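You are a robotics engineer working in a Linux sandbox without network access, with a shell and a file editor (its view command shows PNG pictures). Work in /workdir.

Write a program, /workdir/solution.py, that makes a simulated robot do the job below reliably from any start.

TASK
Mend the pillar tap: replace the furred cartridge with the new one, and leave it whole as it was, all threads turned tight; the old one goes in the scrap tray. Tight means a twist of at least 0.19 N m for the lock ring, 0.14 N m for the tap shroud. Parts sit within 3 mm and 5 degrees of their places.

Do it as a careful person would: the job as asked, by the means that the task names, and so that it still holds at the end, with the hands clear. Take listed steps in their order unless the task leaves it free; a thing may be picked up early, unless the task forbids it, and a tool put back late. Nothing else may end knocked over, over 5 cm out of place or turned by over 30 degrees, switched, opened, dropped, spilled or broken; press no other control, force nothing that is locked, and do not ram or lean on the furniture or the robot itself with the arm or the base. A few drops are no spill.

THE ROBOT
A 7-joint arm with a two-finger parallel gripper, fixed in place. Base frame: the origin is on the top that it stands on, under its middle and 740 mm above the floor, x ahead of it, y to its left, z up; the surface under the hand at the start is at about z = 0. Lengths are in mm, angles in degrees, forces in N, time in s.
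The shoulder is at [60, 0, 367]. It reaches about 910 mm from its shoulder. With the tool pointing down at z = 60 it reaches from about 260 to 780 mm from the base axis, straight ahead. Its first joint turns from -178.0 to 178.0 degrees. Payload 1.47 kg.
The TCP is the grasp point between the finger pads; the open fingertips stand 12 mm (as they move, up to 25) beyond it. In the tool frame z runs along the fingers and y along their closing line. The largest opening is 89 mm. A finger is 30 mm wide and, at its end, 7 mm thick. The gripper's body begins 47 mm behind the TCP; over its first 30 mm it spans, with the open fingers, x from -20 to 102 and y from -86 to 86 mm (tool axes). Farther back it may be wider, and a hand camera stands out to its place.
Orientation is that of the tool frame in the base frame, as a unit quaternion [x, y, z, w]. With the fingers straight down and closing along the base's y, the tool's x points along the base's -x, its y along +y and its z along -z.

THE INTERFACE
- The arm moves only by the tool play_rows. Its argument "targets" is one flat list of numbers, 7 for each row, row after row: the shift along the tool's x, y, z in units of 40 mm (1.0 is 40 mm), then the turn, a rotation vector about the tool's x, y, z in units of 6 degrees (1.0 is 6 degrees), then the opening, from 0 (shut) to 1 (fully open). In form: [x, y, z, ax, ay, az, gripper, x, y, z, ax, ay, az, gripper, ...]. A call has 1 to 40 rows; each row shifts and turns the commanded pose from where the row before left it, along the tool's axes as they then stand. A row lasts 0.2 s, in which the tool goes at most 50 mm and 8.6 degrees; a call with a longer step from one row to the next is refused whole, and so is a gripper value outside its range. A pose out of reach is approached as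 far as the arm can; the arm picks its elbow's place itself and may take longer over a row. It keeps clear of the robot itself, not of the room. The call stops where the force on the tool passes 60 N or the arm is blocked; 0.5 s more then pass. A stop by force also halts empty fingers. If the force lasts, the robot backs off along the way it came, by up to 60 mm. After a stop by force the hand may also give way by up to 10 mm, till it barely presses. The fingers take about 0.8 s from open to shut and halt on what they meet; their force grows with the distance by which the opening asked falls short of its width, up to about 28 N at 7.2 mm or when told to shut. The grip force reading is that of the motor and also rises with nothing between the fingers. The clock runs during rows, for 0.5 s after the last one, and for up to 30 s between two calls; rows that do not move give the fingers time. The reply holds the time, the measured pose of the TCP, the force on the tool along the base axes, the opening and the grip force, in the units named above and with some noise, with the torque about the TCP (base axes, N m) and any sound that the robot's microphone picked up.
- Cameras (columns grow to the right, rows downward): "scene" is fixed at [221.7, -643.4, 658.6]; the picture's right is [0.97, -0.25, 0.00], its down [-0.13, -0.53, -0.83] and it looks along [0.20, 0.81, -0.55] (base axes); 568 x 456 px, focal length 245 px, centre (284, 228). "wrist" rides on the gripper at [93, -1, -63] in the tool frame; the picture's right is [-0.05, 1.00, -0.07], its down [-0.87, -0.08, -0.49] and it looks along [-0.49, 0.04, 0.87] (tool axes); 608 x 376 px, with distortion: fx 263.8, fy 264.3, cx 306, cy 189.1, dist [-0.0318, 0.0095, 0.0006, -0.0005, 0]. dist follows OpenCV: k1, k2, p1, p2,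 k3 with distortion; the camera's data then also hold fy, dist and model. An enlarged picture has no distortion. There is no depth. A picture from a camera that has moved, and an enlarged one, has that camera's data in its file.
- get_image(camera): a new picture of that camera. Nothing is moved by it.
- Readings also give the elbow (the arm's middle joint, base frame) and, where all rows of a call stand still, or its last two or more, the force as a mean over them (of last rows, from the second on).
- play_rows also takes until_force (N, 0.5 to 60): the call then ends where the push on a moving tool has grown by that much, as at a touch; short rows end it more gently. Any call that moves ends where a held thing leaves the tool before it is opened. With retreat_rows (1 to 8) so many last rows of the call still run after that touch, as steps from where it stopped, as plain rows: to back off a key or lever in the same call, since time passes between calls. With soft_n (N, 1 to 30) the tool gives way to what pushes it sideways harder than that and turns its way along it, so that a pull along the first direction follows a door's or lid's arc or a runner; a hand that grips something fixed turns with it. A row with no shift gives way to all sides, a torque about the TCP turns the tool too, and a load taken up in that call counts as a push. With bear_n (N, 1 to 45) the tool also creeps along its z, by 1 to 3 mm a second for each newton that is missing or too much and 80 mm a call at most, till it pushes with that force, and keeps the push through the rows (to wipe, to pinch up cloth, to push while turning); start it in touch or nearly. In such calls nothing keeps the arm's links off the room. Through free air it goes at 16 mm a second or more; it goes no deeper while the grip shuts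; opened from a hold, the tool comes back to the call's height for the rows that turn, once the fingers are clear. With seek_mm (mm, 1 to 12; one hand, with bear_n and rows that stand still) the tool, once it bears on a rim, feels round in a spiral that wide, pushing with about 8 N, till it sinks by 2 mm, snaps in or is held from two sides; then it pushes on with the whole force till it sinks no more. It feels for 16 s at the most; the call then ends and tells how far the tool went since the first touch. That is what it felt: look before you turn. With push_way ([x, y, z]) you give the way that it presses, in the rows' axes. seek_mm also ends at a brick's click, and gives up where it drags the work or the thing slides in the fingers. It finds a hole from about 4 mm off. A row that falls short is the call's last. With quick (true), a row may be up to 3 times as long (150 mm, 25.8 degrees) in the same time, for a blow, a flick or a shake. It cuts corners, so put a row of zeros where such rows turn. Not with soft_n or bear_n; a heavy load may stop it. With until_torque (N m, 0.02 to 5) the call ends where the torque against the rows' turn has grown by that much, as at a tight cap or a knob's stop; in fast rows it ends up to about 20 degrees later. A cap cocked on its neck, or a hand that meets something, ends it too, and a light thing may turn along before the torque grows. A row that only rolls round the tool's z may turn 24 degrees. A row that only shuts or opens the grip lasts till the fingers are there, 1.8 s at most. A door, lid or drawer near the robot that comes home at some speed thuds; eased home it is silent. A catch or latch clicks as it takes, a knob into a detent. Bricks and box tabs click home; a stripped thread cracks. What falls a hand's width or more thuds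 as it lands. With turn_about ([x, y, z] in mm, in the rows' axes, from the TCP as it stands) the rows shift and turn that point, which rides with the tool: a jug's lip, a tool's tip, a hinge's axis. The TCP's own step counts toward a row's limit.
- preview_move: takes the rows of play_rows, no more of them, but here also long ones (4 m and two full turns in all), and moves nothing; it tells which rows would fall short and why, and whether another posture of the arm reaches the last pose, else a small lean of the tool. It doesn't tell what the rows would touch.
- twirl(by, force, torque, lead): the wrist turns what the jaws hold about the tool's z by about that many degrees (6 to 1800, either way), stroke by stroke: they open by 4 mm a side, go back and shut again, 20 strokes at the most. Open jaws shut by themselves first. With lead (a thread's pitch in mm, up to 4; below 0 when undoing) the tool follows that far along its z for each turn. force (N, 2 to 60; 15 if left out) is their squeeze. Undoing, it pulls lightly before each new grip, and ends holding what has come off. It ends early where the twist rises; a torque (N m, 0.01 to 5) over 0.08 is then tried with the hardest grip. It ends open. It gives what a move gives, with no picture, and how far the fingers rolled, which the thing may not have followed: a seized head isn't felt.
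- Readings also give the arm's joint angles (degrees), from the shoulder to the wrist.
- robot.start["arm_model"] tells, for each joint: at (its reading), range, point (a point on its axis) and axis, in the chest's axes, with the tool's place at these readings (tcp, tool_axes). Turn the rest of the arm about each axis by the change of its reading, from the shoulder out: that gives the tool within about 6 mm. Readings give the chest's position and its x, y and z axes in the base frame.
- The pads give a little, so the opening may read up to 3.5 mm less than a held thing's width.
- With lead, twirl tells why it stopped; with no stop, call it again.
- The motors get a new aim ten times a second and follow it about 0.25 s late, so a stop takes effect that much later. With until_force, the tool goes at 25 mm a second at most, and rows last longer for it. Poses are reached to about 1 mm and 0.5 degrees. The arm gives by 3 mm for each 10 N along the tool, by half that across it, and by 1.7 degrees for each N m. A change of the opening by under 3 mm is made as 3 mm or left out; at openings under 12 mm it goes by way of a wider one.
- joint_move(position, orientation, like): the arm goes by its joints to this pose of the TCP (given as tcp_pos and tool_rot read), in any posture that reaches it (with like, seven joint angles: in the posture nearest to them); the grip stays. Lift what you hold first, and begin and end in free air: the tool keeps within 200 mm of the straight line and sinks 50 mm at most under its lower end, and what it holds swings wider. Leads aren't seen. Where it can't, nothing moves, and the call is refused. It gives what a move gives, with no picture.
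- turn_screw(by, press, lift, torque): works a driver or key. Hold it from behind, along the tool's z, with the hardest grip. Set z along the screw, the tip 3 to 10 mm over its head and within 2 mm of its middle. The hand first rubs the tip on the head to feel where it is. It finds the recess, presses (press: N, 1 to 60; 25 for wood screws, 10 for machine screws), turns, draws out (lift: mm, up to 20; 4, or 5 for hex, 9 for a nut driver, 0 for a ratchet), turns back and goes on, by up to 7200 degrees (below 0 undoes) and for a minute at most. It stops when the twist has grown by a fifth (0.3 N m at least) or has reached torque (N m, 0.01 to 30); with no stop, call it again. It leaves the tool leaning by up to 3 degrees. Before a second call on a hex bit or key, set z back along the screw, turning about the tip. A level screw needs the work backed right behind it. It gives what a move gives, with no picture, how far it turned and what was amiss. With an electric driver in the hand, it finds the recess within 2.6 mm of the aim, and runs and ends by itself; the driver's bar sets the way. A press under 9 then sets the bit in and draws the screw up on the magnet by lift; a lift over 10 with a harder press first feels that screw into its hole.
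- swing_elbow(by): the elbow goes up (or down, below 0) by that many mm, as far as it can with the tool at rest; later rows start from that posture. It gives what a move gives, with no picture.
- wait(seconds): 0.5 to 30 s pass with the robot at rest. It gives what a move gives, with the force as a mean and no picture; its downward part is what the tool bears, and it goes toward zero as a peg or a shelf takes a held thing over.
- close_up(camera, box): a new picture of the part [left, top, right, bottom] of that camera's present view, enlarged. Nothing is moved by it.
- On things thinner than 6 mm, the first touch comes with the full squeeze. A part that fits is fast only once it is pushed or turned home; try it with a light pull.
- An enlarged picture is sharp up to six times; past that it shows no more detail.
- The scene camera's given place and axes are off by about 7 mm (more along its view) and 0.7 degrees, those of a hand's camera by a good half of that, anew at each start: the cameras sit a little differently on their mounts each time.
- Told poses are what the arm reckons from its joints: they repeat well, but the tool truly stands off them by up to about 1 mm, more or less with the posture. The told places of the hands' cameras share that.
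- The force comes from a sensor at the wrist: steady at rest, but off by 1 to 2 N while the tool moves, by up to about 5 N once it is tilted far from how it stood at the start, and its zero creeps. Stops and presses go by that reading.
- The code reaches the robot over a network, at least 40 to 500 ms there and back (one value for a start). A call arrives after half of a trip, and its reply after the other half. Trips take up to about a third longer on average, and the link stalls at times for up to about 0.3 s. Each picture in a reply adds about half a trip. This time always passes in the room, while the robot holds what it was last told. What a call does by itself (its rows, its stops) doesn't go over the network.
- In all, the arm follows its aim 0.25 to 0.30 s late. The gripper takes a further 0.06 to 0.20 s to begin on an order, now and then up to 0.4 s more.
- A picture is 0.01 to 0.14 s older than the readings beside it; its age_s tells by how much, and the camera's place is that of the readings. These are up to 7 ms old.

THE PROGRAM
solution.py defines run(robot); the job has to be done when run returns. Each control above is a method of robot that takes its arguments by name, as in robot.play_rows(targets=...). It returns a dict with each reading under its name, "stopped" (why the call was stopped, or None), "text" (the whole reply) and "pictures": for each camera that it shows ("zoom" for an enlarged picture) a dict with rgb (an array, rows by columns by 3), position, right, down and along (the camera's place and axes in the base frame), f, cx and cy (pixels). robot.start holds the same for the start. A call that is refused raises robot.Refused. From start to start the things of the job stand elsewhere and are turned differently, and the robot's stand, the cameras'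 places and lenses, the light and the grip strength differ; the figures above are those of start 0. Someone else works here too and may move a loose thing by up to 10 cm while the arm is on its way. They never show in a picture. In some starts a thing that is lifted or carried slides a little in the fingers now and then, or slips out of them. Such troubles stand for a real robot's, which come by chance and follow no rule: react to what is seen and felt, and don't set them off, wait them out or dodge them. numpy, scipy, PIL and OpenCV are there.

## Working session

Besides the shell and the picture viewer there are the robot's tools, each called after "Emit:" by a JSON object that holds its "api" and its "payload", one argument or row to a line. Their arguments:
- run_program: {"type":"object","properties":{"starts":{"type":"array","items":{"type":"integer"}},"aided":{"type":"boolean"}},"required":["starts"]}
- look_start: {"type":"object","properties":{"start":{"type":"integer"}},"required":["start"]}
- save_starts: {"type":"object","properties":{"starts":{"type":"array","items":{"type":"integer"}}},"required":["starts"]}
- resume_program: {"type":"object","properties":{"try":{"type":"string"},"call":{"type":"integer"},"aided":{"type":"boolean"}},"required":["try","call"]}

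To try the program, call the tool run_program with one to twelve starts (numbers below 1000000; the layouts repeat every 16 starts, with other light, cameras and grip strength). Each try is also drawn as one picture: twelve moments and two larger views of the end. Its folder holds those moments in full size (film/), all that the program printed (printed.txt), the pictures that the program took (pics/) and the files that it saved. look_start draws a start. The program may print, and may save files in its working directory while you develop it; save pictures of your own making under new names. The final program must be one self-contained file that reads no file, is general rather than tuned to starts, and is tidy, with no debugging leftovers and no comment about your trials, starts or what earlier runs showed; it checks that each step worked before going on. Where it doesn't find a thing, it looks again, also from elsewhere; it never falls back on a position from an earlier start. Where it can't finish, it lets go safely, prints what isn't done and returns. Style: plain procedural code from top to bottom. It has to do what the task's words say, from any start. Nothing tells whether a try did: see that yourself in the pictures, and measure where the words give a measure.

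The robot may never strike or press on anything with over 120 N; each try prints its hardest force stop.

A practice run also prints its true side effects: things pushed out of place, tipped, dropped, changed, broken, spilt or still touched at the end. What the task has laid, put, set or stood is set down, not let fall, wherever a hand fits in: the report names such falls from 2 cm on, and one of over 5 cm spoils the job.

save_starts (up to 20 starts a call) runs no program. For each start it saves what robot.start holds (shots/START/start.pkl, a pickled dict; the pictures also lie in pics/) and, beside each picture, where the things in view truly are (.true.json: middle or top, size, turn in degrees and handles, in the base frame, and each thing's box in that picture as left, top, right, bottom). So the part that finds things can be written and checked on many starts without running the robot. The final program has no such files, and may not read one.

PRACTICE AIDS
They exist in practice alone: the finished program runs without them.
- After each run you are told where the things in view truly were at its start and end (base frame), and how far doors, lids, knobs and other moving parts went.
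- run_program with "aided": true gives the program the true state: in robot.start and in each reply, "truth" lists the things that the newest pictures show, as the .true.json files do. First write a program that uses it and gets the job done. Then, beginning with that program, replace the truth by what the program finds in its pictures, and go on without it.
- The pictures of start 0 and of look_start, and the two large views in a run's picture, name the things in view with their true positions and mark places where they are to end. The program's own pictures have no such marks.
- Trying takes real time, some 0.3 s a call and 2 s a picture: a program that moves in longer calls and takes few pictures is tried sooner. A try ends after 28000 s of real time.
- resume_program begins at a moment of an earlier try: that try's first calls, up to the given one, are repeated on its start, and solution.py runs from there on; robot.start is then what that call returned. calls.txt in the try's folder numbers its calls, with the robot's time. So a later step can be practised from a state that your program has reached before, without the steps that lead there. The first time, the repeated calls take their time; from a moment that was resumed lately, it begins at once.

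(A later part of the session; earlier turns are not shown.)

```bash
cd /workdir && wc -l src/*.py && cat src/10_head.py src/20_geom.py src/30_arm.py
```

```text
   51 src/10_head.py
   77 src/20_geom.py
  146 src/30_arm.py
  121 src/40_pics.py
  119 src/50_find.py
  140 src/60_map.py
  148 src/65_room.py
  134 src/70_parts.py
  253 src/80_work.py
  114 src/90_run.py
 1303 total
"""Mend the pillar tap: take it apart, change the cartridge and put it together again.

Lengths are in mm and angles in degrees, in the base frame. The hand's "yaw" is the compass
direction in which its camera looks; its "lean" tips the fingers toward that direction.
"""
from types import SimpleNamespace

import cv2
import numpy as np
from scipy import ndimage
from scipy.optimize import least_squares
from scipy.spatial import cKDTree
from scipy.spatial.transform import Rotation

UP = np.array([0.0, 0.0, 1.0])
FULL_OPENING = 88.8
ARM_LENGTH, WRIST_OFFSET, HAND_LENGTH = 638.0, 76.0, 247.0
LEFTMOST_BEARING = 106  # beyond it the arm meets the mast on the robot's stand
TAP_HEIGHT = 179.6
PITCH = 1.5
FIRM_TWIST = 0.34
GUARD = 8.0
WORKING_ROLL = 90
LEANS = (0, -8, 8, -16, 16, -24, 24, -32, -40)
STATIONS, BETWEEN_STATIONS = (144, 72, 0, -72, -144), (108, 36, -36, -108)
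FORWARD, BACKWARD = 30, -60
SURE_LIKENESS, LEAST_LIKENESS = 0.52, 0.40

# The parts' shapes in a tap of TAP_HEIGHT. Heights count from a part's foot.
#   seat: how high the foot sits in the tap; draw: how far it has to rise to be free; tight: its thread's twist in N m
#   body: cylinders (radius, from, to); rims: circular edges (radius, height)
#   holds when standing, lying and upturned, best first: (width, height of the pinch, its offset on the pads)
SHAPES = {
    "head": dict(seat=145.4, draw=22, tight=0, body=[(23.5, 1.8, 30), (22.3, 30, 33.2)],
                 rims=[(4.15, 1.9), (21.95, 0), (23.5, 1.5), (22.42, 33.2), (8, 34)],
                 holds=[(47.2, 10, 0)], lying=[(47.2, 12, 4)], upturned=[(47.2, 12, 0)]),
    "shroud": dict(seat=111.5, draw=12, tight=0.14, body=[(23, 0, 29), (21.7, 29, 32.7)],
                   rims=[(23, 0), (19.5, 0), (21.75, 31.8), (8.85, 32.7)],
                   holds=[(46.1, 10, 0)], lying=[(46.1, 18, 0)], upturned=[(46.1, 16, 0)]),
    "lock ring": dict(seat=121.0, draw=12, tight=0.19, body=[(18.35, 0, 15.25)],
                      rims=[(18.35, 0), (15, 0), (18.35, 15.25), (8.5, 15.25)],
                      holds=[(36.8, 7.5, 0)], lying=[(36.8, 13, -6)], upturned=[(36.8, 3, 2)]),
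    "cartridge": dict(seat=101.0, draw=34, tight=0, body=[(9.2, 0, 9.65), (10.2, 9.65, 31.3), (7.5, 31.3, 46), (3.4, 46, 63.45)],
                      rims=[(9.2, 0), (10.2, 9.65), (10.2, 31.3), (7.5, 31.3), (7.5, 46), (3.4, 46), (3.4, 63.45)],
                      holds=[(16, 39.5, 0), (7.6, 56, 0), (7.6, 56, 7), (7.6, 56, -7)],
                      lying=[(21, 26, 9), (20, -6, 0), (7.6, 66, 0)], upturned=[]),
}


class Mishap(RuntimeError):
    """A step went wrong in a way that another attempt may mend."""


# ---------------------------------------------------------------- geometry

def wrap(angle):
    return (angle + 180.0) % 360.0 - 180.0


def heading(angle):
    return np.array([np.cos(np.radians(angle)), np.sin(np.radians(angle)), 0.0])


def compass(vector):
    return float(np.degrees(np.arctan2(vector[1], vector[0])))


def unit(vector):
    return vector / np.linalg.norm(vector, axis=-1, keepdims=True)


def at_height(point, z):
    return np.array([point[0], point[1], z], float)


def turned(vector):
    """The rotation matrix of a rotation vector in degrees."""
    return Rotation.from_rotvec(np.asarray(vector, float), degrees=True).as_matrix()


def turn_between(first, second):
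    """The rotation vector, in the first frame's axes, that leads to the second frame."""
    return Rotation.from_matrix(first.T @ second).as_rotvec(degrees=True)


def hand_axes(yaw, lean=0.0):
    return turned(UP * yaw) @ np.diag([-1.0, 1.0, -1.0]) @ turned([0, -lean, 0])


def yaw_of(axes):
    return compass(axes[:, 1]) - 90.0


def tip_length(opening):
    """How far the fingertips stand beyond the TCP at an opening."""
    return float(np.interp(opening, [0, 8, 21, 36, 46, 58, 71, 89], [24.6, 25.4, 25.8, 25.0, 24.0, 22.0, 18.9, 12.5]))


def project(view, points):
    """The pixels at which points show in a picture; far outside it for points behind the camera."""
    seen = (np.asarray(points, float) - view.position) @ view.axes
    depth = np.maximum(seen[..., 2:], 1e-3)
    return np.clip(seen[..., :2] / depth * view.f + view.centre, -9999, 9999)


def rays(view, pixels):
    flat = (np.asarray(pixels, float) - view.centre) / view.f
    return np.concatenate([flat, np.ones(flat.shape[:-1] + (1,))], -1) @ view.axes.T


def on_level(view, pixels, z):
    """Where the rays through pixels meet the level plane at height z."""
    ray = rays(view, pixels)
    return view.position + ray * (z - view.position[2]) / np.minimum(ray[..., 2:], -1e-3)


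def within(view, pixels, margin=2):
    rows, columns = view.rgb.shape[:2]
    return ((pixels[..., 0] >= margin) & (pixels[..., 0] <= columns - 1 - margin)
            & (pixels[..., 1] >= margin) & (pixels[..., 1] <= rows - 1 - margin))


def sample(image, pixels):
    """An image's values at any array of pixels, interpolated."""
    flat = pixels.reshape(-1, 2).astype(np.float32)
    padded = np.pad(flat, ((0, -len(flat) % 256), (0, 0))).reshape(-1, 256, 2)
    values = cv2.remap(image, padded, None, cv2.INTER_LINEAR, borderMode=cv2.BORDER_REPLICATE)
    return values.reshape((-1,) + image.shape[2:])[:len(flat)].reshape(pixels.shape[:-1] + image.shape[2:])


# ---------------------------------------------------------------- the arm

def require(condition, trouble):
    if not condition:
        raise Mishap(trouble)


def take_in(job, reply):
    """Keep the readings of a reply."""
    job.reply = reply
    job.position = np.array(reply["tcp_pos"], float)
    job.axes = Rotation.from_quat(reply["tool_rot"]).as_matrix()
    job.force = np.array(reply.get("mean force", reply["wrist_force"]), float)
    job.twist = reply["wrist_torque"][2]
    job.width = reply["width"]
    job.heard += str(reply.get("heard", ""))


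def bearing(job, point):
    return compass(np.asarray(point)[:2] - job.shoulder[:2])


def wrist_turn(job, point, yaw):
    """How far the wrist is rolled from the middle of its range, for a yaw at a place."""
    return wrap(yaw - bearing(job, point) - 180.0)


def yaw_for(job, point, roll):
    return wrap(bearing(job, point) + 180.0 + roll)


def near_side(job):
    """The sign of the wrist's present roll."""
    return 1 if wrist_turn(job, job.position, yaw_of(job.axes)) > 0 else -1


def wrist_of(point, axes):
    return point - axes[:, 2] * HAND_LENGTH


def stretch(job, point, axes):
    """How far the arm has to stretch for a pose of the hand."""
    wrist = (wrist_of(point, axes) - job.shoulder) @ axes
    return np.hypot(np.linalg.norm(wrist[:2]) - WRIST_OFFSET, wrist[2])


def play(job, steps, **options):
    """Play steps (a shift in mm and a turn in degrees, in tool axes). True if a stop ended them early."""
    for first in range(0, len(steps), 40):
        targets = []
        for step in steps[first:first + 40]:
            targets += [float(v) / 40 for v in step[:3]] + [float(v) / 6 for v in step[3:]]
            targets.append(float(np.clip(job.opening / FULL_OPENING, 0, 1)))
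        take_in(job, job.robot.play_rows(targets=targets, **options))
        stop = job.reply["stopped"] or ""
        if job.held is not None:
            require("left the tool" not in stop and job.width > job.held.width - 3.5, f"the {job.held.name} slipped")
        require("out of reach" not in job.reply["text"] and "robot's body" not in stop, "a pose is out of the arm's reach")
        if stop:
            if "limit" in stop or not options:
                raise RuntimeError("the arm was " + stop)
            return True
    return False


def rest(rows=3):
    return [np.zeros(6)] * rows


def path_between(job, start, end, count):
    """Points from one place to another, on a path that bends round the robot."""
    angles = bearing(job, start) + np.linspace(0, wrap(bearing(job, end) - bearing(job, start)), count)
    radii = np.linspace(*(np.linalg.norm((point - job.shoulder)[:2]) for point in (start, end)), count)
    return np.array([at_height(job.shoulder + heading(angle) * radius, z)
                     for angle, radius, z in zip(angles, radii, np.linspace(start[2], end[2], count))])


def poses_to(job, end, end_axes, stride=35.0):
    """The points and the axes that lead to a pose, all in reach and with the wrist rolling the way that its range allows."""
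    start, start_axes = job.position, job.axes
    swing = (wrist_turn(job, end, yaw_of(end_axes)) - wrist_turn(job, start, yaw_of(start_axes))
             + wrap(bearing(job, end) - bearing(job, start)))
    tilt = turn_between(turned(UP * swing) @ start_axes, end_axes)
    length = np.linalg.norm(np.diff(path_between(job, start, end, 11), axis=0), axis=1).max() * 10
    count = int(np.ceil(max(1, length / stride, (abs(swing) + np.linalg.norm(tilt)) / 8.0)))
    frames = [turned(UP * swing * k / count) @ start_axes @ turned(tilt * k / count) for k in range(count + 1)]
    points = path_between(job, start, end, count + 1)
    longest = max(ARM_LENGTH, stretch(job, start, start_axes), stretch(job, end, end_axes))
    return [point - heading(bearing(job, point)) * max(0, stretch(job, point, frame) - longest)
            for point, frame in zip(points, frames)], frames


def steps_to(job, end, end_axes, stride=35.0):
    points, frames = poses_to(job, end, end_axes, stride)
    return [np.r_[a.T @ vector, turn_between(a, b)] for vector, a, b in zip(np.diff(points, axis=0), frames, frames[1:])]


def move(job, point, axes, stride=35.0):
    play(job, steps_to(job, point, axes, stride))


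def shift(job, vector, stride=35.0, still=0, **options):
    """Shift the commanded pose by a vector in base axes, then stand still for some rows."""
    vector = np.asarray(vector, float)
    count = int(np.ceil(max(1, np.linalg.norm(vector) / stride)))
    return play(job, [np.r_[job.axes.T @ vector / count, 0, 0, 0]] * count + rest(still), **options)


def arrive(job, point, axes, **options):
    """Reach a pose exactly. The arm leaves out very small steps, so each correction ends with a step down."""
    for high, low in ((9.0, 6.0), (3.0, 0.0)):
        steps = steps_to(job, point + UP * high, axes)
        require(not play(job, steps + [np.r_[axes.T @ UP * (low - high), 0, 0, 0]], **options), "something is in the hand's way")


def rise(job, z, stride=35.0):
    if job.position[2] < z - 1:
        shift(job, UP * (z - job.position[2]), stride)


def set_jaws(job, opening):
    job.opening = opening
    play(job, rest(3))


def take_posture(job, point, yaw):
    """Go to a high pose with the elbow up and the forearm unrolled."""
    like = [bearing(job, point), 0, 0, 110, 0, 70, -wrist_turn(job, point, yaw)]
    take_in(job, job.robot.joint_move(position=[float(v) for v in point], like=[float(v) for v in like],
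                                      orientation=Rotation.from_matrix(hand_axes(yaw)).as_quat().tolist()))
    require(not job.reply["stopped"], "the arm was stopped while changing its posture")


def lift_elbow(job):
    """Swing the elbow back up if it has sunk to one side, as it does while the wrist rolls to and fro."""
    aside = heading(bearing(job, wrist_of(job.position, job.axes)) + 90)
    if abs((job.reply["elbow"] - job.shoulder) @ aside) > 60:
        take_in(job, job.robot.swing_elbow(by=300))


def touch_down(job, depth, force=3.0):
    """Sink until something is met. The TCP's height there."""
    require(shift(job, -UP * depth, 1.5, until_force=force), "nothing was met on the way down")
    return job.position[2]
```

```bash
cd /workdir && cat src/65_room.py
```

```text
# ---------------------------------------------------------------- room for the hand

def hand_boxes(job, opening):
    """Boxes (low corner, high corner) in tool axes that hold the fingers, links, body, wrist and camera."""
    half, eye = opening / 2, job.camera.place
    boxes = [(-15, 15, half + 8, 8, 26), (-15, 15, half + 14, -14, 8), (-16, 16, half + 32, -30, -14),
             (-16, 16, half + 52, -47, -30), (-22, 26, max(72, half + 45), -80, -47), (-60, 40, 55, -135, -75),
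             (-52, 52, 52, -310, -130)]
    boxes = [((back, -side, low), (front, side, high)) for back, front, side, low, high in boxes]
    return np.array(boxes + [((20, eye[1] - 22, -135), (eye[0] + 22, eye[1] + 22, eye[2] + 12))])


def on_tap(job, points):
    return np.linalg.norm((points - job.foot)[..., :2], axis=-1) < 30


def others(job, part):
    return [other for other in job.parts.values() if other is not part]


def surroundings(job, skip):
    """Points on all that stands on the table, but for one part."""
    points = [job.tap, job.tray_wall, job.clutter[np.linalg.norm(job.clutter - skip.place - UP * 25, axis=1) > 30]]
    for part in others(job, skip):
        points.append(outline(part, part.place, part.axis, part.place + (1, 1, 999))[0])
        if part is job.head:
            points.append(part.place + heading(part.lever) * np.arange(20, 66, 4)[:, None] + UP * part.height)
    return np.concatenate(points)


def obstacles(job, near, skip):
    """A part's surroundings near a place, without the pillar if that place is on it."""
    points = surroundings(job, skip)
    return points[(np.linalg.norm((points - near)[:, :2], axis=1) < 330) & ~(on_tap(job, points) & on_tap(job, near))]


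def in_sight(job, part, point, position, axes):
    """Whether the camera of a hand in a pose has a point on a part in its view, with nothing in between."""
    way = unit(position + axes @ job.camera.place - point)
    offsets = obstacles(job, point, part) - point
    blocked = (offsets @ way > 20) & (np.linalg.norm(np.cross(offsets, way), axis=1) < 12)
    return way @ axes @ job.camera.axes[:, 2] < -0.87 and not blocked.any()


def room(job, points, point, axes, opening):
    """The least distance between the hand in a pose and some points; below zero if one of them lies inside it."""
    local, least = (points - point) @ axes, 99.0
    for low, high in hand_boxes(job, opening):
        beyond = np.maximum(low - local, local - high)
        least = (np.linalg.norm(np.maximum(beyond, 0), axis=1) + np.minimum(beyond.max(1), 0)).min(initial=least)
    return least


def reachable(job, point, axes):
    """Whether the hand can come down to a pose from the cruising height."""
    wrist = wrist_of(point, axes)
    return (max(stretch(job, point, axes), stretch(job, at_height(point, job.cruise), axes)) < ARM_LENGTH
            and np.linalg.norm((wrist - job.shoulder)[:2]) > 225 and bearing(job, wrist) < LEFTMOST_BEARING)


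def grip_point(part, place, axes):
    """Where the TCP is when the hand holds a part that rests at a place, with the fingers' corners above that place."""
    axis, tip = axes @ part.stance, tip_length(part.width)
    point = foot_of(part, place, axis) + axis * part.pinch - axes @ [part.aside, 0, tip - 5]
    lowest = place[2] + 1.5 + np.abs(axes[2]) @ [15, part.opening / 2 + 7, tip]
    return point + max(0, lowest - point[2]) * unit(axes @ (axes[2] * [1, 0, 1]))


def best_pose(job, part, place, lean, yaws=None, bank=0):
    """The hand's axes that leave it most room when it holds a part at a place, banked about the part's axis: (room, axes)."""
    points, best = obstacles(job, place, part), (-99.0, None)
    for yaw in [yaw_for(job, place, roll) for roll in range(-150, 151, 10)] if yaws is None else yaws:
        axes = hand_axes(yaw, lean) @ turned(part.stance * bank)
        point, roll = grip_point(part, place, axes), wrist_turn(job, place, yaw_of(axes))
        free_wrist = 75 < abs(roll) < 125 and np.linalg.norm((place - job.shoulder)[:2]) > 420
        if (free_wrist if lean in (FORWARD, BACKWARD) else abs(roll) < 156) and reachable(job, point, axes):
            gap = min(30.0, room(job, points, point, axes, part.opening)) - abs(roll - WORKING_ROLL) / 200
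            best = max(best, (gap, axes), key=lambda option: option[0])
    return best


def setting_lean(part):
    """The hand's lean for setting a held part down. One that was taken leaning FORWARD is given a quarter turn."""
    return BACKWARD if part.lean == FORWARD else part.lean


def setting_yaws(job, part, spot):
    """The yaws at which a held part may be set on a spot, or None for any. A fallen one is left fit for its quarter turn."""
    way = hand_axes(0, setting_lean(part)) @ part.stance
    if way[2] > 0.5:
        return [yaw_for(job, spot, roll * near_side(job)) for roll in (90, 100, 110)] if part.lean == FORWARD else None
    yaws = [yaw_for(job, spot, roll) for roll in (90, 100, 110, -90, -100, -110)]
    return [yaw - compass(-way) * (way[2] > -0.5) for yaw in yaws if best_pose(job, part, spot, FORWARD, [yaw])[0] > 20]


def free_spot(job, part):
    """A bare spot near the tap on which to set a part, and the hand's axes for it. A fallen part gets more room."""
    fallen = part.axis[2] < 0.5
    distance = np.linalg.norm((job.grid - job.shoulder)[..., :2], axis=-1)
    gaps = cKDTree(surroundings(job, part)[:, :2]).query(job.grid[..., :2])[0]
    cost = np.linalg.norm(job.grid - in_reach(job, job.foot + heading(job.lever) * 120, 450, 520), axis=-1)
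    cost += 5 * np.maximum(0, (150 if fallen else 100) - gaps)
    free = (job.bare > 45) & (distance > (450 if fallen else 310)) & (distance < 640) & (gaps > (78 if part is job.head else 55))
    for spot in job.grid[free][np.argsort(cost[free])][::3]:
        gap, axes = best_pose(job, part, spot, setting_lean(part), setting_yaws(job, part, spot))
        if gap > 25:
            return spot, axes
    raise RuntimeError(f"there is no free spot for the {part.name}")


def tray_spot(job, part):
    """A spot near the tray's middle on which to set a held part, and the hand's axes for it. None if there is none."""
    for spot in job.tray[np.linalg.norm(job.tray - job.tray[:1], axis=1) < 13 + abs(part.lean)][::3]:
        gap, axes = best_pose(job, part, spot, setting_lean(part))
        if gap > 6 and from_tray(job, spot + np.outer([-0.5, 0.5], axes @ part.stance) * part.height).max() < 8:
            return spot, axes
    return None


def lookout_for(job, point):
    """A place over a point, or nearer to the tap, where the hand can turn round clear of walls and other tall things."""
    tall = cKDTree(job.clutter[job.clutter[:, 2] > job.cruise - 45, :2])
    spots = np.linspace(in_reach(job, at_height(point, job.cruise), 290, 650), at_height(job.foot, job.cruise), 30)
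    return spots[np.minimum(tall.query(spots[:, :2])[0], 130).argmax()]


def low_passage(job, part, point, axes):
    """The least height under the cruising height at which a held part can be taken to a pose over a point, or None."""
    points, poses = surroundings(job, part), list(zip(*poses_to(job, point, axes)))
    for height in np.arange(job.position[2] + 15, job.cruise, 25):
        if all(room(job, points, at_height(place, height - 50), frame, 70) > 22 for place, frame in poses):
            return height
    return None


def travel(job, point, axes):
    """Go to a pose over a point, high enough to pass over all that stands on the way."""
    passed = cKDTree(path_between(job, job.position, point, 30)[:, :2]).query(job.clutter[:, :2])[0] < 60
    height = max(job.cruise, job.clutter[passed, 2].max(initial=0.0) + 75)
    rise(job, height, 25)
    lift_elbow(job)
    if np.abs(job.reply["joint angles"])[[2, 4]].max() > 110:
        rise(job, job.cruise + 150, 25)
        take_posture(job, in_reach(job, job.position, 300, 600), yaw_for(job, job.position, WORKING_ROLL * near_side(job)))
    move(job, at_height(point, height), axes, 25)
    lift_elbow(job)
```

```bash
cd /workdir && cat src/80_work.py src/90_run.py
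```

```text
# ---------------------------------------------------------------- gripping

def grasp(job, part):
    play(job, rest(3))
    job.tare = job.force
    set_jaws(job, 0)
    require(abs(job.width - part.width) < 2.5, f"the {part.name} is not in the fingers")
    job.held, part.attempts = part, []


def let_go(job, part):
    job.held = None
    set_jaws(job, part.opening)


def grip_options(job, part):
    """The ways to take a part as it rests, best first: the arguments of use_hold, the hand's yaws (None for any) and its bank."""
    if abs(part.axis[2]) < 0.5:
        slants = [(lean, lean / 4) for lean in LEANS] + [(0, 9), (0, -9)]
        ways = [(part.lying[0], FORWARD, 180, 0)]
        ways += [((*part.lying[0, :2], aside), lean, turn, bank) for bank in (0, 14, -14) for lean, aside in slants for turn in (180, 0)]
        ways += [(hold, lean, turn, 0) for lean in LEANS[:3] for hold in part.lying[1:] for turn in (180, 0)]
        ways += [((part.height, part.height / 2, aside), lean, turn, 0) for lean, aside in slants for turn in (90, -90)]
        return [(hold, lean, heading(turn), [compass(part.axis) - turn], bank) for hold, lean, turn, bank in ways]
    if part.axis[2] < 0:
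        yaws = part.lever + np.arange(150, 211, 10) if part is job.head else None
        return [(part.upturned[0], lean, -UP, yaws, 0) for lean in (FORWARD,) + LEANS]
    choices = [None]
    if part is job.head:
        choices = [[part.lever + end + turn] for turn in (0, -12, 12, -24, 24, -36, 36) for end in (180, 0)]
    elif part.tight and on_tap(job, part.place):
        choices = [[yaw_for(job, job.foot, -WORKING_ROLL)]]
    return [(hold, lean, UP, yaws, 0) for lean in LEANS for hold in np.roll(part.holds, -(abs(lean) > 10), 0) for yaws in choices]


def ready(job, part, axes):
    """Whether a part that is taken by its chosen hold, with the hand in these axes, can go straight to where it belongs."""
    if part is job.old:
        return tray_spot(job, part) is not None
    if part is job.head and abs(wrist_turn(job, job.foot, job.lever - part.lever + yaw_of(axes))) > 152:
        return False
    return part.stance[2] < -0.999 and part.pinch == part.holds[0, 1]


def choose_hold(job, part):
    """Choose how to take a part, if possible with room to spare and so that it is ready for its place. Gives the hand's axes.

    A way that has failed at this place counts as one with less room."""
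    failed = [number for place, number in part.attempts if np.linalg.norm(place - part.place) < 5]
    options = []
    for number, (hold, lean, way, yaws, bank) in enumerate(grip_options(job, part)):
        use_hold(part, hold, lean, way)
        gap, axes = best_pose(job, part, part.place, lean, yaws, bank)
        if gap > -10:
            options.append((min(gap, 8) + (gap > 8 and ready(job, part, axes)) - 5 * failed.count(number), number, axes, hold, lean, way))
            if options[-1][0] > 8:
                break
    require(options, f"the hand cannot get at the {part.name}")
    _, number, axes, *hold = max(options, key=lambda option: option[0])
    use_hold(part, *hold)
    part.attempts.append((part.place, None if on_tap(job, part.place) else number))
    return axes


# ---------------------------------------------------------------- taking parts up

def ease(job, step):
    """Take a step along the tap's axis, giving way to the sideways force. The force along the axis after it."""
    shift(job, UP * step + at_height(np.clip(0.2 * (job.force - job.tare), -1, 1), 0), still=2)
    return job.force[2] - job.tare[2]


def pull_out(job, part):
    top = job.position[2] + part.draw
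    for _ in range(40):
        require(ease(job, 2.5) > -55, f"the {part.name} sits too fast")
        if job.position[2] > top:
            return
    raise Mishap(f"the {part.name} does not come out")


def roll_hand(job, angle, step, lead=0.0, **options):
    """Roll the hand about its own axis, clockwise from above for positive angles, following a thread's lead."""
    count = int(np.ceil(abs(angle) / step))
    return play(job, [np.array([0, 0, lead / 360, 0, 0, 1]) * angle / count] * count, **options)


def regrip(job, part, roll, height):
    """Let go of a part on the tap, roll the wrist back and take hold again."""
    let_go(job, part)
    lift_elbow(job)
    arrive(job, at_height(job.foot, height), hand_axes(yaw_for(job, job.foot, roll)))
    grasp(job, part)


def unscrew(job, part):
    """Undo a held part by half turns, until it follows a light pull."""
    height = job.position[2]
    for _ in range(14):
        roll_hand(job, -10, 2, PITCH)
        roll_hand(job, -170, 14, PITCH)
        height += PITCH / 2
        if all(ease(job, 2.0) > -2.5 for _ in range(3)):
            return
        regrip(job, part, -WORKING_ROLL, height)
    raise Mishap(f"the {part.name} does not come off its thread")


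def pick_up(job, part, axes):
    point = grip_point(part, part.place, axes)
    job.opening = part.opening
    travel(job, point, axes)
    if not on_tap(job, part.place):
        arrive(job, point + UP * 40, axes, until_force=GUARD)
        require(still_there(job, part), f"the {part.name} is no longer where it was")
    arrive(job, point, axes, until_force=GUARD)
    grasp(job, part)
    part.lever_in_hand = part.lever - yaw_of(job.axes)
    if not on_tap(job, part.place):
        rise(job, job.position[2] + 30, 15)
        return
    if part.tight and part.place[2] < part.seat[2] + 7:
        unscrew(job, part)
    pull_out(job, part)


# ---------------------------------------------------------------- setting parts down

def set_down(job, part, spot, axes):
    """Lower a part that hangs over a spot until it touches, and let go."""
    arrive(job, grip_point(part, spot, axes) + UP * 32, axes, until_force=GUARD)
    touch_down(job, 44)
    let_go(job, part)
    part.place, part.axis, part.lever = spot, axes @ part.stance, yaw_of(job.axes) + part.lever_in_hand
    rise(job, job.cruise, 25)


def park(job, part):
    spot, axes = free_spot(job, part)
    point = grip_point(part, spot, axes)
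    height = low_passage(job, part, point, axes)
    if height is None:
        travel(job, point, axes)
    else:
        rise(job, height, 25)
        move(job, at_height(point, height), axes, 25)
    set_down(job, part, spot, axes)


def scrap(job, part):
    for _ in range(3):
        pose = tray_spot(job, part)
        require(pose is not None, "the tray is out of reach")
        spot, axes = pose
        travel(job, grip_point(part, spot, axes), axes)
        arrive(job, grip_point(part, spot, axes) + UP * 55, axes, until_force=GUARD)
        if tray_shows(job, spot):
            set_down(job, part, spot, axes)
            if tray_shows(job, spot):
                return
        survey_again(job)
        require(job.held is not None, f"the {part.name} is not in the tray")
    raise Mishap("the tray is not where it was seen")


# ---------------------------------------------------------------- fitting parts to the tap

def proud(job, part):
    """How far a held part stands above its seat, if it has not slid in the fingers."""
    return job.position[2] - part.grip - part.seat[2]


def slid(job, part):
    """How far a held part has slid toward the fingertips, going by a picture."""
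    slides = np.arange(-3, 18, 0.25)
    places = job.position + job.axes[:, 2] * (part.grip + slides[:, None])
    return slides[likeness([look_closely(job, places[0] + UP * part.height / 3, 45)], part, places, UP, 0.7).argmax()]


def lower_on(job, part, yaw, allowance):
    """Lower a held part onto the tap, feeling for the way where it catches. Gives how far above its seat it rests."""
    point = part.seat + UP * (part.grip + 60)
    travel(job, point, hand_axes(yaw))
    arrive(job, point, hand_axes(yaw), until_force=GUARD)
    play(job, rest(3))
    job.tare, job.heard, part.place = job.force, "", part.seat
    for _ in range(4):
        touch_down(job, proud(job, part) + 6, 4.0)
        height = proud(job, part) - slid(job, part)
        if min(height, proud(job, part)) < allowance:
            return min(height, allowance)
        play(job, rest(10), bear_n=6, seek_mm=3)
        shift(job, UP * 2)
    raise Mishap(f"the {part.name} does not go down into its place")


def check_seated(job, part, allowance):
    """Let go of a part on the tap and see that it stands no more than an allowance above its seat."""
    let_go(job, part)
    score, place, _, part.lever = sight_part(job, part, job.foot)
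    offset = place - part.seat
    require(score > LEAST_LIKENESS and offset[2] < allowance and np.linalg.norm(offset[:2]) < 2.5, f"the {part.name} is not in its seat")


def push_in(job, part):
    lower_on(job, part, yaw_for(job, job.foot, wrist_turn(job, job.position, yaw_of(job.axes))), 27.5 * job.scale)
    require(any(ease(job, -2.5) > 40 for _ in range(30)) and proud(job, part) < 1, f"the {part.name} does not go into its socket")
    while ease(job, 2.0) > 6:
        pass
    check_seated(job, part, 2.0)


def tighten(job, part):
    """Turn on in small steps. True once the thread stands firm, or the pads keep slipping at more than its twist."""
    twists = []
    while wrist_turn(job, job.foot, yaw_of(job.axes)) > -150 and (len(twists) < 4 or max(twists[-4:]) > 0.06):
        roll_hand(job, 1.5, 1.5)
        twists.append(job.twist)
        if job.twist > FIRM_TWIST or len(twists) >= 45 and np.median(twists[-15:]) > part.tight + 0.01:
            return True
    return False


def screw_on(job, part):
    high = lower_on(job, part, yaw_for(job, job.foot, WORKING_ROLL), 7.5)
    for stroke in range(20):
        regrip(job, part, WORKING_ROLL, part.seat[2] + part.grip + max(0, high - stroke * PITCH / 2))
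        if roll_hand(job, 180, 10, bear_n=4, until_torque=0.12) and tighten(job, part):
            check_seated(job, part, 2.0)
            return
    raise Mishap(f"the {part.name} does not come tight")


def snap_on(job, part):
    """Put the head on with its lever as it was, and press it home with the shut fingertips."""
    lower_on(job, part, job.lever - part.lever_in_hand, 4.0)
    check_seated(job, part, 3.5)
    require(abs(wrap(part.lever - job.lever)) < 2.5, "the lever does not point as it did")
    set_jaws(job, 0)
    travel(job, job.top, job.axes)
    arrive(job, job.top + UP * (tip_length(0) + 10), job.axes, until_force=GUARD)
    play(job, rest(3))
    job.tare = job.force
    touch_down(job, 16)
    while "snap" not in job.heard and ease(job, -1.5) < 48:
        pass
    rise(job, job.top[2] + tip_length(0) + 22)
    require("snap" in job.heard or touch_down(job, 28) < job.top[2] + tip_length(0) + 0.7, "the head does not snap on")
    rise(job, job.cruise)
    check_seated(job, part, 2.0)
    require(abs(wrap(part.lever - job.lever)) < 4.0, "the lever turned as the head was pressed on")


# ---------------------------------------------------------------- the job

def new_job(robot):
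    start, picture = robot.start, robot.start["pictures"]["wrist"]
    job = SimpleNamespace(robot=robot, heard="", held=None, opening=FULL_OPENING, camera_error=np.zeros(6))
    take_in(job, start)
    job.shoulder = np.array(start["chest position"]) + np.array(start["arm_model"]["point"][1])
    job.camera = SimpleNamespace(place=job.axes.T @ (picture["position"] - job.position), axes=job.axes.T @ camera_axes(picture),
                                 f=picture["f"], centre=np.array([picture["cx"], picture["cy"]]),
                                 size=np.array(picture["rgb"].shape[1::-1]))
    return job


def list_parts(job):
    job.parts = {name: new_part(job, name, name) for name in ("head", "shroud", "lock ring")}
    job.parts.update({name: new_part(job, name, "cartridge") for name in ("furred cartridge", "new cartridge")})
    job.head, _, job.ring, job.old, job.new = job.parts.values()
    job.new.place = at_height(job.brass[0], job.foot[2])


def study(job):
    """Find the tap, the tray and the new cartridge. A touch on the table tells the tap's size better than pictures do."""
    study_tap(job)
    job.cruise, job.tap = job.foot[2] + 245, tap_points(job)
    map_table(job, job.survey)
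    if not len(job.tray) or not len(job.brass):
        rise(job, job.top[2] + 200)
        map_table(job, job.survey + list(go_round(job, job.top + UP * 30, BETWEEN_STATIONS)))
    require(len(job.tray), "the scrap tray was not found")
    require(len(job.brass), "the new cartridge was not found")
    list_parts(job)
    spot, axes = free_spot(job, job.ring)
    travel(job, spot, axes)
    arrive(job, spot + UP * (tip_length(0) + 10), axes, until_force=GUARD)
    job.foot[2] = job.grid[..., 2] = touch_down(job, 22) - tip_length(0)
    job.scale = (job.top[2] - job.foot[2]) / TAP_HEIGHT
    list_parts(job)
    rise(job, job.cruise)


def recover(job, part):
    """After a mishap, keep a part that still hangs in the fingers and let go of one that the tap holds."""
    held, job.held = job.held, None
    play(job, rest(5))
    if held is not None:
        part.place = at_height(job.position, job.foot[2])
    if held is not None and job.width > 3 and not (on_tap(job, job.position) and proud(job, part) < 9):
        job.held, part.width = held, job.width
    else:
        let_go(job, part)


def carry(job, part, deliver):
    """Take up a part and deliver it. One that is held awkwardly is set down and taken anew, and so after a mishap."""
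    mishaps = 0
    for attempt in range(30):
        try:
            if job.held is not None:
                park(job, part)
            if attempt or not on_tap(job, part.place):
                locate(job, part)
            axes = choose_hold(job, part)
            pick_up(job, part, axes)
            if deliver is park or ready(job, part, axes):
                deliver(job, part)
                return
        except Mishap as mishap:
            mishaps += 1
            recover(job, part)
            if mishaps > 9:
                raise
            print("Trying again, as", mishap)
    raise RuntimeError(f"the {part.name} could not be taken the right way")


def withdraw(job):
    """Set down what is still in the fingers and take the hand clear."""
    try:
        if job.held is not None:
            recover(job, job.held)
        if job.held is not None:
            park(job, job.held)
    except (RuntimeError, job.robot.Refused):
        job.held = None
        shift(job, -UP * job.position[2], 5, until_force=3)
        set_jaws(job, job.width + 13)
    rise(job, 340)


def run(robot):
    job = new_job(robot)
    steps = [("take off the head", "head", park),
             ("unscrew the shroud", "shroud", park),
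             ("unscrew the lock ring", "lock ring", park),
             ("put the furred cartridge in the scrap tray", "furred cartridge", scrap),
             ("push in the new cartridge", "new cartridge", push_in),
             ("screw the lock ring tight", "lock ring", screw_on),
             ("screw the shroud tight", "shroud", screw_on),
             ("snap on the head", "head", snap_on)]
    try:
        study(job)
        while steps:
            _, name, deliver = steps[0]
            carry(job, job.parts[name], deliver)
            steps.pop(0)
        print("The tap is mended.")
    except (RuntimeError, robot.Refused) as trouble:
        print(f"Stopped, as {trouble}. Not done: {'; '.join(step for step, _, _ in steps)}.")
    try:
        withdraw(job)
    except (RuntimeError, robot.Refused) as trouble:
        print(f"The hand could not be taken clear, as {trouble}.")
```

```bash
cd /workdir && cat src/40_pics.py src/50_find.py
```

```text
# ---------------------------------------------------------------- pictures

def camera_axes(picture):
    return Rotation.from_matrix(np.column_stack([picture["right"], picture["down"], picture["along"]])).as_matrix()


def mount(view, error):
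    """Set a view's true place from its told one and the camera's error on its bracket."""
    view.position = view.told_position + view.told_axes @ error[:3]
    view.axes = view.told_axes @ turned(error[3:])
    return view


def as_view(picture, error):
    """A picture without distortion, with its camera's data and its tint (log red and log blue over green)."""
    rgb = np.ascontiguousarray(picture["rgb"])
    f, centre = float(picture["f"]), np.array([picture["cx"], picture["cy"]], float) - 0.5
    if picture.get("dist") is not None:
        lens = np.array([[f, 0, centre[0]], [0, picture.get("fy", f), centre[1]], [0, 0, 1]])
        ideal = np.array([[f, 0, centre[0]], [0, f, centre[1]], [0, 0, 1]])
        rgb = cv2.undistort(rgb, lens, np.array(picture["dist"], float), None, ideal)
    light = np.log(cv2.GaussianBlur(rgb.astype(np.float32), (0, 0), 1.0) + 6)
    tint = light[..., ::2] - light[..., 1:2]
    view = SimpleNamespace(rgb=rgb, f=f, centre=centre, light=light, tint=tint, shade=np.dstack([light[..., 1], 2 * tint]),
                           told_position=np.array(picture["position"], float), told_axes=camera_axes(picture))
    return mount(view, error)


def look(job):
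    return as_view(job.robot.get_image(camera="wrist")["pictures"]["wrist"], job.camera_error)


def look_closely(job, point, radius):
    """An enlarged wrist picture of a ball round a point."""
    whole = SimpleNamespace(told_position=job.position + job.axes @ job.camera.place,
                            told_axes=job.axes @ job.camera.axes, f=job.camera.f, centre=job.camera.centre)
    mount(whole, job.camera_error)
    half = max(30.0, radius * whole.f / max(50.0, (point - whole.position) @ whole.axes[:, 2]))
    middle = np.clip(project(whole, point), 20, job.camera.size - 20)
    box = np.r_[np.maximum(middle - half, 0), np.minimum(middle + half, job.camera.size)]
    reply = job.robot.close_up(camera="wrist", box=[int(v) for v in box])
    return as_view(reply["pictures"]["zoom"], job.camera_error)


def blobs(mask, least):
    """The outlines of a mask's patches of at least so many pixels, largest first."""
    outlines, _ = cv2.findContours(mask.astype(np.uint8), cv2.RETR_EXTERNAL, cv2.CHAIN_APPROX_NONE)
    outlines = [line[:, 0].astype(np.float32) for line in outlines if cv2.contourArea(line) >= least]
    return sorted(outlines, key=cv2.contourArea, reverse=True)


def blue_dots(view, z):
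    """Round blue patches that would be of the size of the head's dot at height z: (middle, rim pixels), best first."""
    blue = view.tint[..., 1] - view.tint[..., 0]
    bright = np.exp(view.light[..., 2]) - np.exp(view.light[..., 0])
    found = []
    for level in (15, 22, 32, 45, 62, 85, 115):
        for line in blobs((bright > level) & (blue > 0.1), 20):
            flat = on_level(view, line, z)[:, :2].astype(np.float32)
            middle, sides, _ = cv2.fitEllipse(flat)
            radii = np.linalg.norm(flat - middle, axis=1)
            if 10 < min(sides) and max(sides) < 23 and radii.std() < 0.11 * radii.mean() and within(view, line).all():
                pixel = line.mean(0)
                inner, outer = (sample(bright, pixel + (line - pixel) * k) for k in (0.5, 1.6))
                contrast = np.median(inner) - np.percentile(outer, 80)
                if contrast > 15:
                    halfway = (np.median(inner) + np.median(outer)) / 2
                    found.append((contrast - 0.3 * abs(level - halfway), at_height(middle, z), line))
    found.sort(key=lambda dot: -dot[0])
    dots = []
    for _, middle, line in found:
        if all(np.linalg.norm(middle - other) > 12 for other, _ in dots):
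            dots.append((middle, line))
    return dots


def blue_bases(view):
    """Blue patches on the wooden top that are of the size of the tap's base, likeliest first."""
    blue = view.tint[..., 1] - view.tint[..., 0]
    found = []
    for line in blobs(blue > 0.1, 60):
        hull = cv2.convexHull(line)[:, 0]
        flat = on_level(view, hull, 15.0)[:, :2].astype(np.float32)
        around = np.median(sample(blue, hull.mean(0) + (hull - hull.mean(0)) * 1.4))
        middle, sides, _ = cv2.minAreaRect(flat)
        if 55 < min(sides) and max(sides) < 220 and around < -0.4:
            found.append((around, at_height(middle, 175.0)))
    return [middle for _, middle in sorted(found, key=lambda base: base[0])]


def edge_strength(view, points, across, gap):
    """How plainly a picture changes across edges at given points, from 0 to 1."""
    inner, outer = project(view, points - across * gap), project(view, points + across * gap)
    change = np.linalg.norm(sample(view.shade, inner) - sample(view.shade, outer), axis=-1) * within(view, inner)
    return change / (change + 0.3)


def bar_direction(views, origin, start, end, half_width, flat=False):
    """The compass direction of a rod or flat bar that stands out from an upright axis. Its ends are (radius, height)."""
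    def strength(angles, gap):
        ways = np.array([heading(angle) for angle in angles])[:, None]
        radii, heights = np.linspace(start, end, 14).T[..., None]
        line = origin + ways * radii + UP * heights
        total = 0
        for view in views:
            across = unit(np.cross(line[:, -1:] - line[:, :1], UP if flat else line - view.position))
            left, right = (edge_strength(view, line + across * side, across, gap).mean(1) for side in (half_width, -half_width))
            total = total + np.sqrt(left * right)
        return total

    rough = np.arange(-180.0, 180.0, 1.0)
    fine = rough[strength(rough, 1.0).argmax()] + np.arange(-2, 2, 0.2)
    return fine[strength(fine, 0.6).argmax()]


def lever_direction(job, views, top, axis=UP):
    """The compass direction of the lever of a head whose top is at a given point."""
    start, end = job.scale * np.array([[28, -9.5], [55, -7.7]]) * [1, axis[2]]
    return bar_direction(views, top, start, end, 3.85 * job.scale)


# ---------------------------------------------------------------- finding the tap

def in_reach(job, point, nearest, farthest):
    """The point, moved along its bearing into a range of distances from the shoulder."""
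    way = at_height(point - job.shoulder, 0)
    return at_height(job.shoulder + unit(way) * np.clip(np.linalg.norm(way), nearest, farthest), point[2])


def crossing(views, pixels):
    """The point nearest to the rays through one pixel of each view, and by how much they miss it."""
    ways = [unit(rays(view, pixel)) for view, pixel in zip(views, pixels)]
    across = [np.eye(3) - np.outer(way, way) for way in ways]
    point = np.linalg.solve(sum(across), sum(a @ view.position for a, view in zip(across, views)))
    return point, max(np.linalg.norm(a @ (point - view.position)) for a, view in zip(across, views))


def confirm_dot(job, guess):
    """Look for a blue dot from several sides. Its place, if it stands as high as the top of a tap."""
    spot = in_reach(job, at_height(guess, 340), 270, 660)
    side = near_side(job)
    earlier = []
    for roll in (60, 144, 10):
        move(job, spot, hand_axes(yaw_for(job, spot, roll * side)))
        view = look_closely(job, guess, 90)
        sightings = [(view, line.mean(0)) for _, line in blue_dots(view, guess[2])[:3]]
        for sighting in sightings:
            for other in earlier:
                point, miss = crossing(*zip(sighting, other))
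                if miss < 9 and 135 < point[2] < 235:
                    return point
        earlier += sightings
    return None


def find_dot(job):
    """The rough place of the blue dot on the tap's head. The hand looks round from close to the robot, clear of walls."""
    views = [as_view(job.robot.start["pictures"][camera], job.camera_error) for camera in ("wrist", "scene")]
    side = near_side(job)
    lookout = in_reach(job, at_height(job.position, 430), 310, 310)
    rise(job, 430)
    take_posture(job, lookout, yaw_for(job, lookout, 120 * side))
    for roll, lean in ((120, 10), (155, 15), (70, 0), (0, 0), (-70, 0), (-120, 10), (-155, 15), (-140, 25),
                       (-100, 20), (100, 20), (140, 25), (None, None)):
        guesses = [middle for middle, _ in blue_dots(views[0], 175.0)[:1]]
        for guess in guesses + [middle for view in views for middle in blue_bases(view)[:1]]:
            if 200 < np.linalg.norm((guess - job.shoulder)[:2]) < 760:
                dot = confirm_dot(job, guess)
                if dot is not None:
                    return dot
        require(roll is not None, "the tap was not found")
        move(job, lookout, hand_axes(yaw_for(job, lookout, roll * side), lean))
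        views = [look(job)]


def fit_camera(job, sightings, dot, felt_height=None):
    """Find the camera's error on its bracket, and the dot's place, from sightings (view, pixel) of the dot."""
    def misfit(values):
        gaps = [values[:3] / 4.0, values[3:6] / 0.4]
        for view, pixel in sightings:
            way = unit(rays(mount(view, values[:6]), pixel))
            gaps.append(np.cross(values[6:] - view.position, way) / 0.2)
        if felt_height is not None:
            gaps.append([(values[8] - felt_height) / 0.1])
        return np.concatenate(gaps)

    values = least_squares(misfit, np.r_[job.camera_error, dot], loss="soft_l1", f_scale=2.0).x
    job.camera_error = values[:6]
    for view, _ in sightings:
        mount(view, job.camera_error)
    return values[6:]


def sight_dot(job, sightings, dot):
    """Add a sighting of the dot from where the hand is. Gives the dot's place as it is now known."""
    view = look_closely(job, dot, 66)
    near = [middle for middle, _ in blue_dots(view, dot[2]) if np.linalg.norm(middle - dot) < 25]
    if near:
        sightings.append((view, project(view, near[0])))
    return fit_camera(job, sightings, dot) if len(sightings) >= 3 else dot


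def go_round(job, top, rolls=STATIONS):
    """Carry the camera round the tap, high up, yielding a wide picture at each station."""
    for roll in near_side(job) * np.array(rolls):
        spot = in_reach(job, top - heading(yaw_for(job, top, roll)) * 125 + UP * 215, 270, 635)
        roll = np.clip(roll + wrap(bearing(job, top) - bearing(job, spot)), -160, 160)
        move(job, spot, hand_axes(yaw_for(job, spot, roll)))
        play(job, rest(1))
        yield look(job)


def study_tap(job):
    """Find the tap's axis, height, size, lever and spout, and set the camera right on the way."""
    dot = job.survey_middle = find_dot(job)
    wide, sightings = [], []
    for view in go_round(job, dot):
        wide.append(view)
        dot = sight_dot(job, sightings, dot)
    side = near_side(job)
    for roll, ahead, aside, up in ((135, 0, 0, 45), (45, 35, 25, 60), (-45, 0, 0, 35), (-135, 35, -25, 60), (-90, 0, 0, 45)):
        yaw = yaw_for(job, dot, roll * side)
        move(job, dot + heading(yaw) * ahead + heading(yaw + 90) * aside + UP * up, hand_axes(yaw))
        play(job, rest(1))
        dot = sight_dot(job, sightings, dot)
    require(len(sightings) >= 6, "the tap's head was not seen well enough")
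    set_jaws(job, 0)
    job.top = fit_camera(job, sightings, dot, touch_down(job, 40) - tip_length(0))
    rise(job, job.top[2] + 45)

    close = [view for view, _ in sightings]
    ways = np.array([heading(angle) for angle in range(0, 360, 6)])
    job.scale = max(np.arange(0.88, 1.13, 0.004), key=lambda scale: sum(
        edge_strength(view, job.top - UP + ways * 22.42 * scale, ways, 0.5).mean() for view in close))
    job.foot = job.top - UP * TAP_HEIGHT * job.scale
    job.lever = lever_direction(job, close, job.top)
    job.spout = bar_direction(close, job.foot, job.scale * np.array([45, 96]), job.scale * np.array([105, 95]), 15.4 * job.scale, flat=True)
    job.survey = [mount(view, job.camera_error) for view in wide]
```

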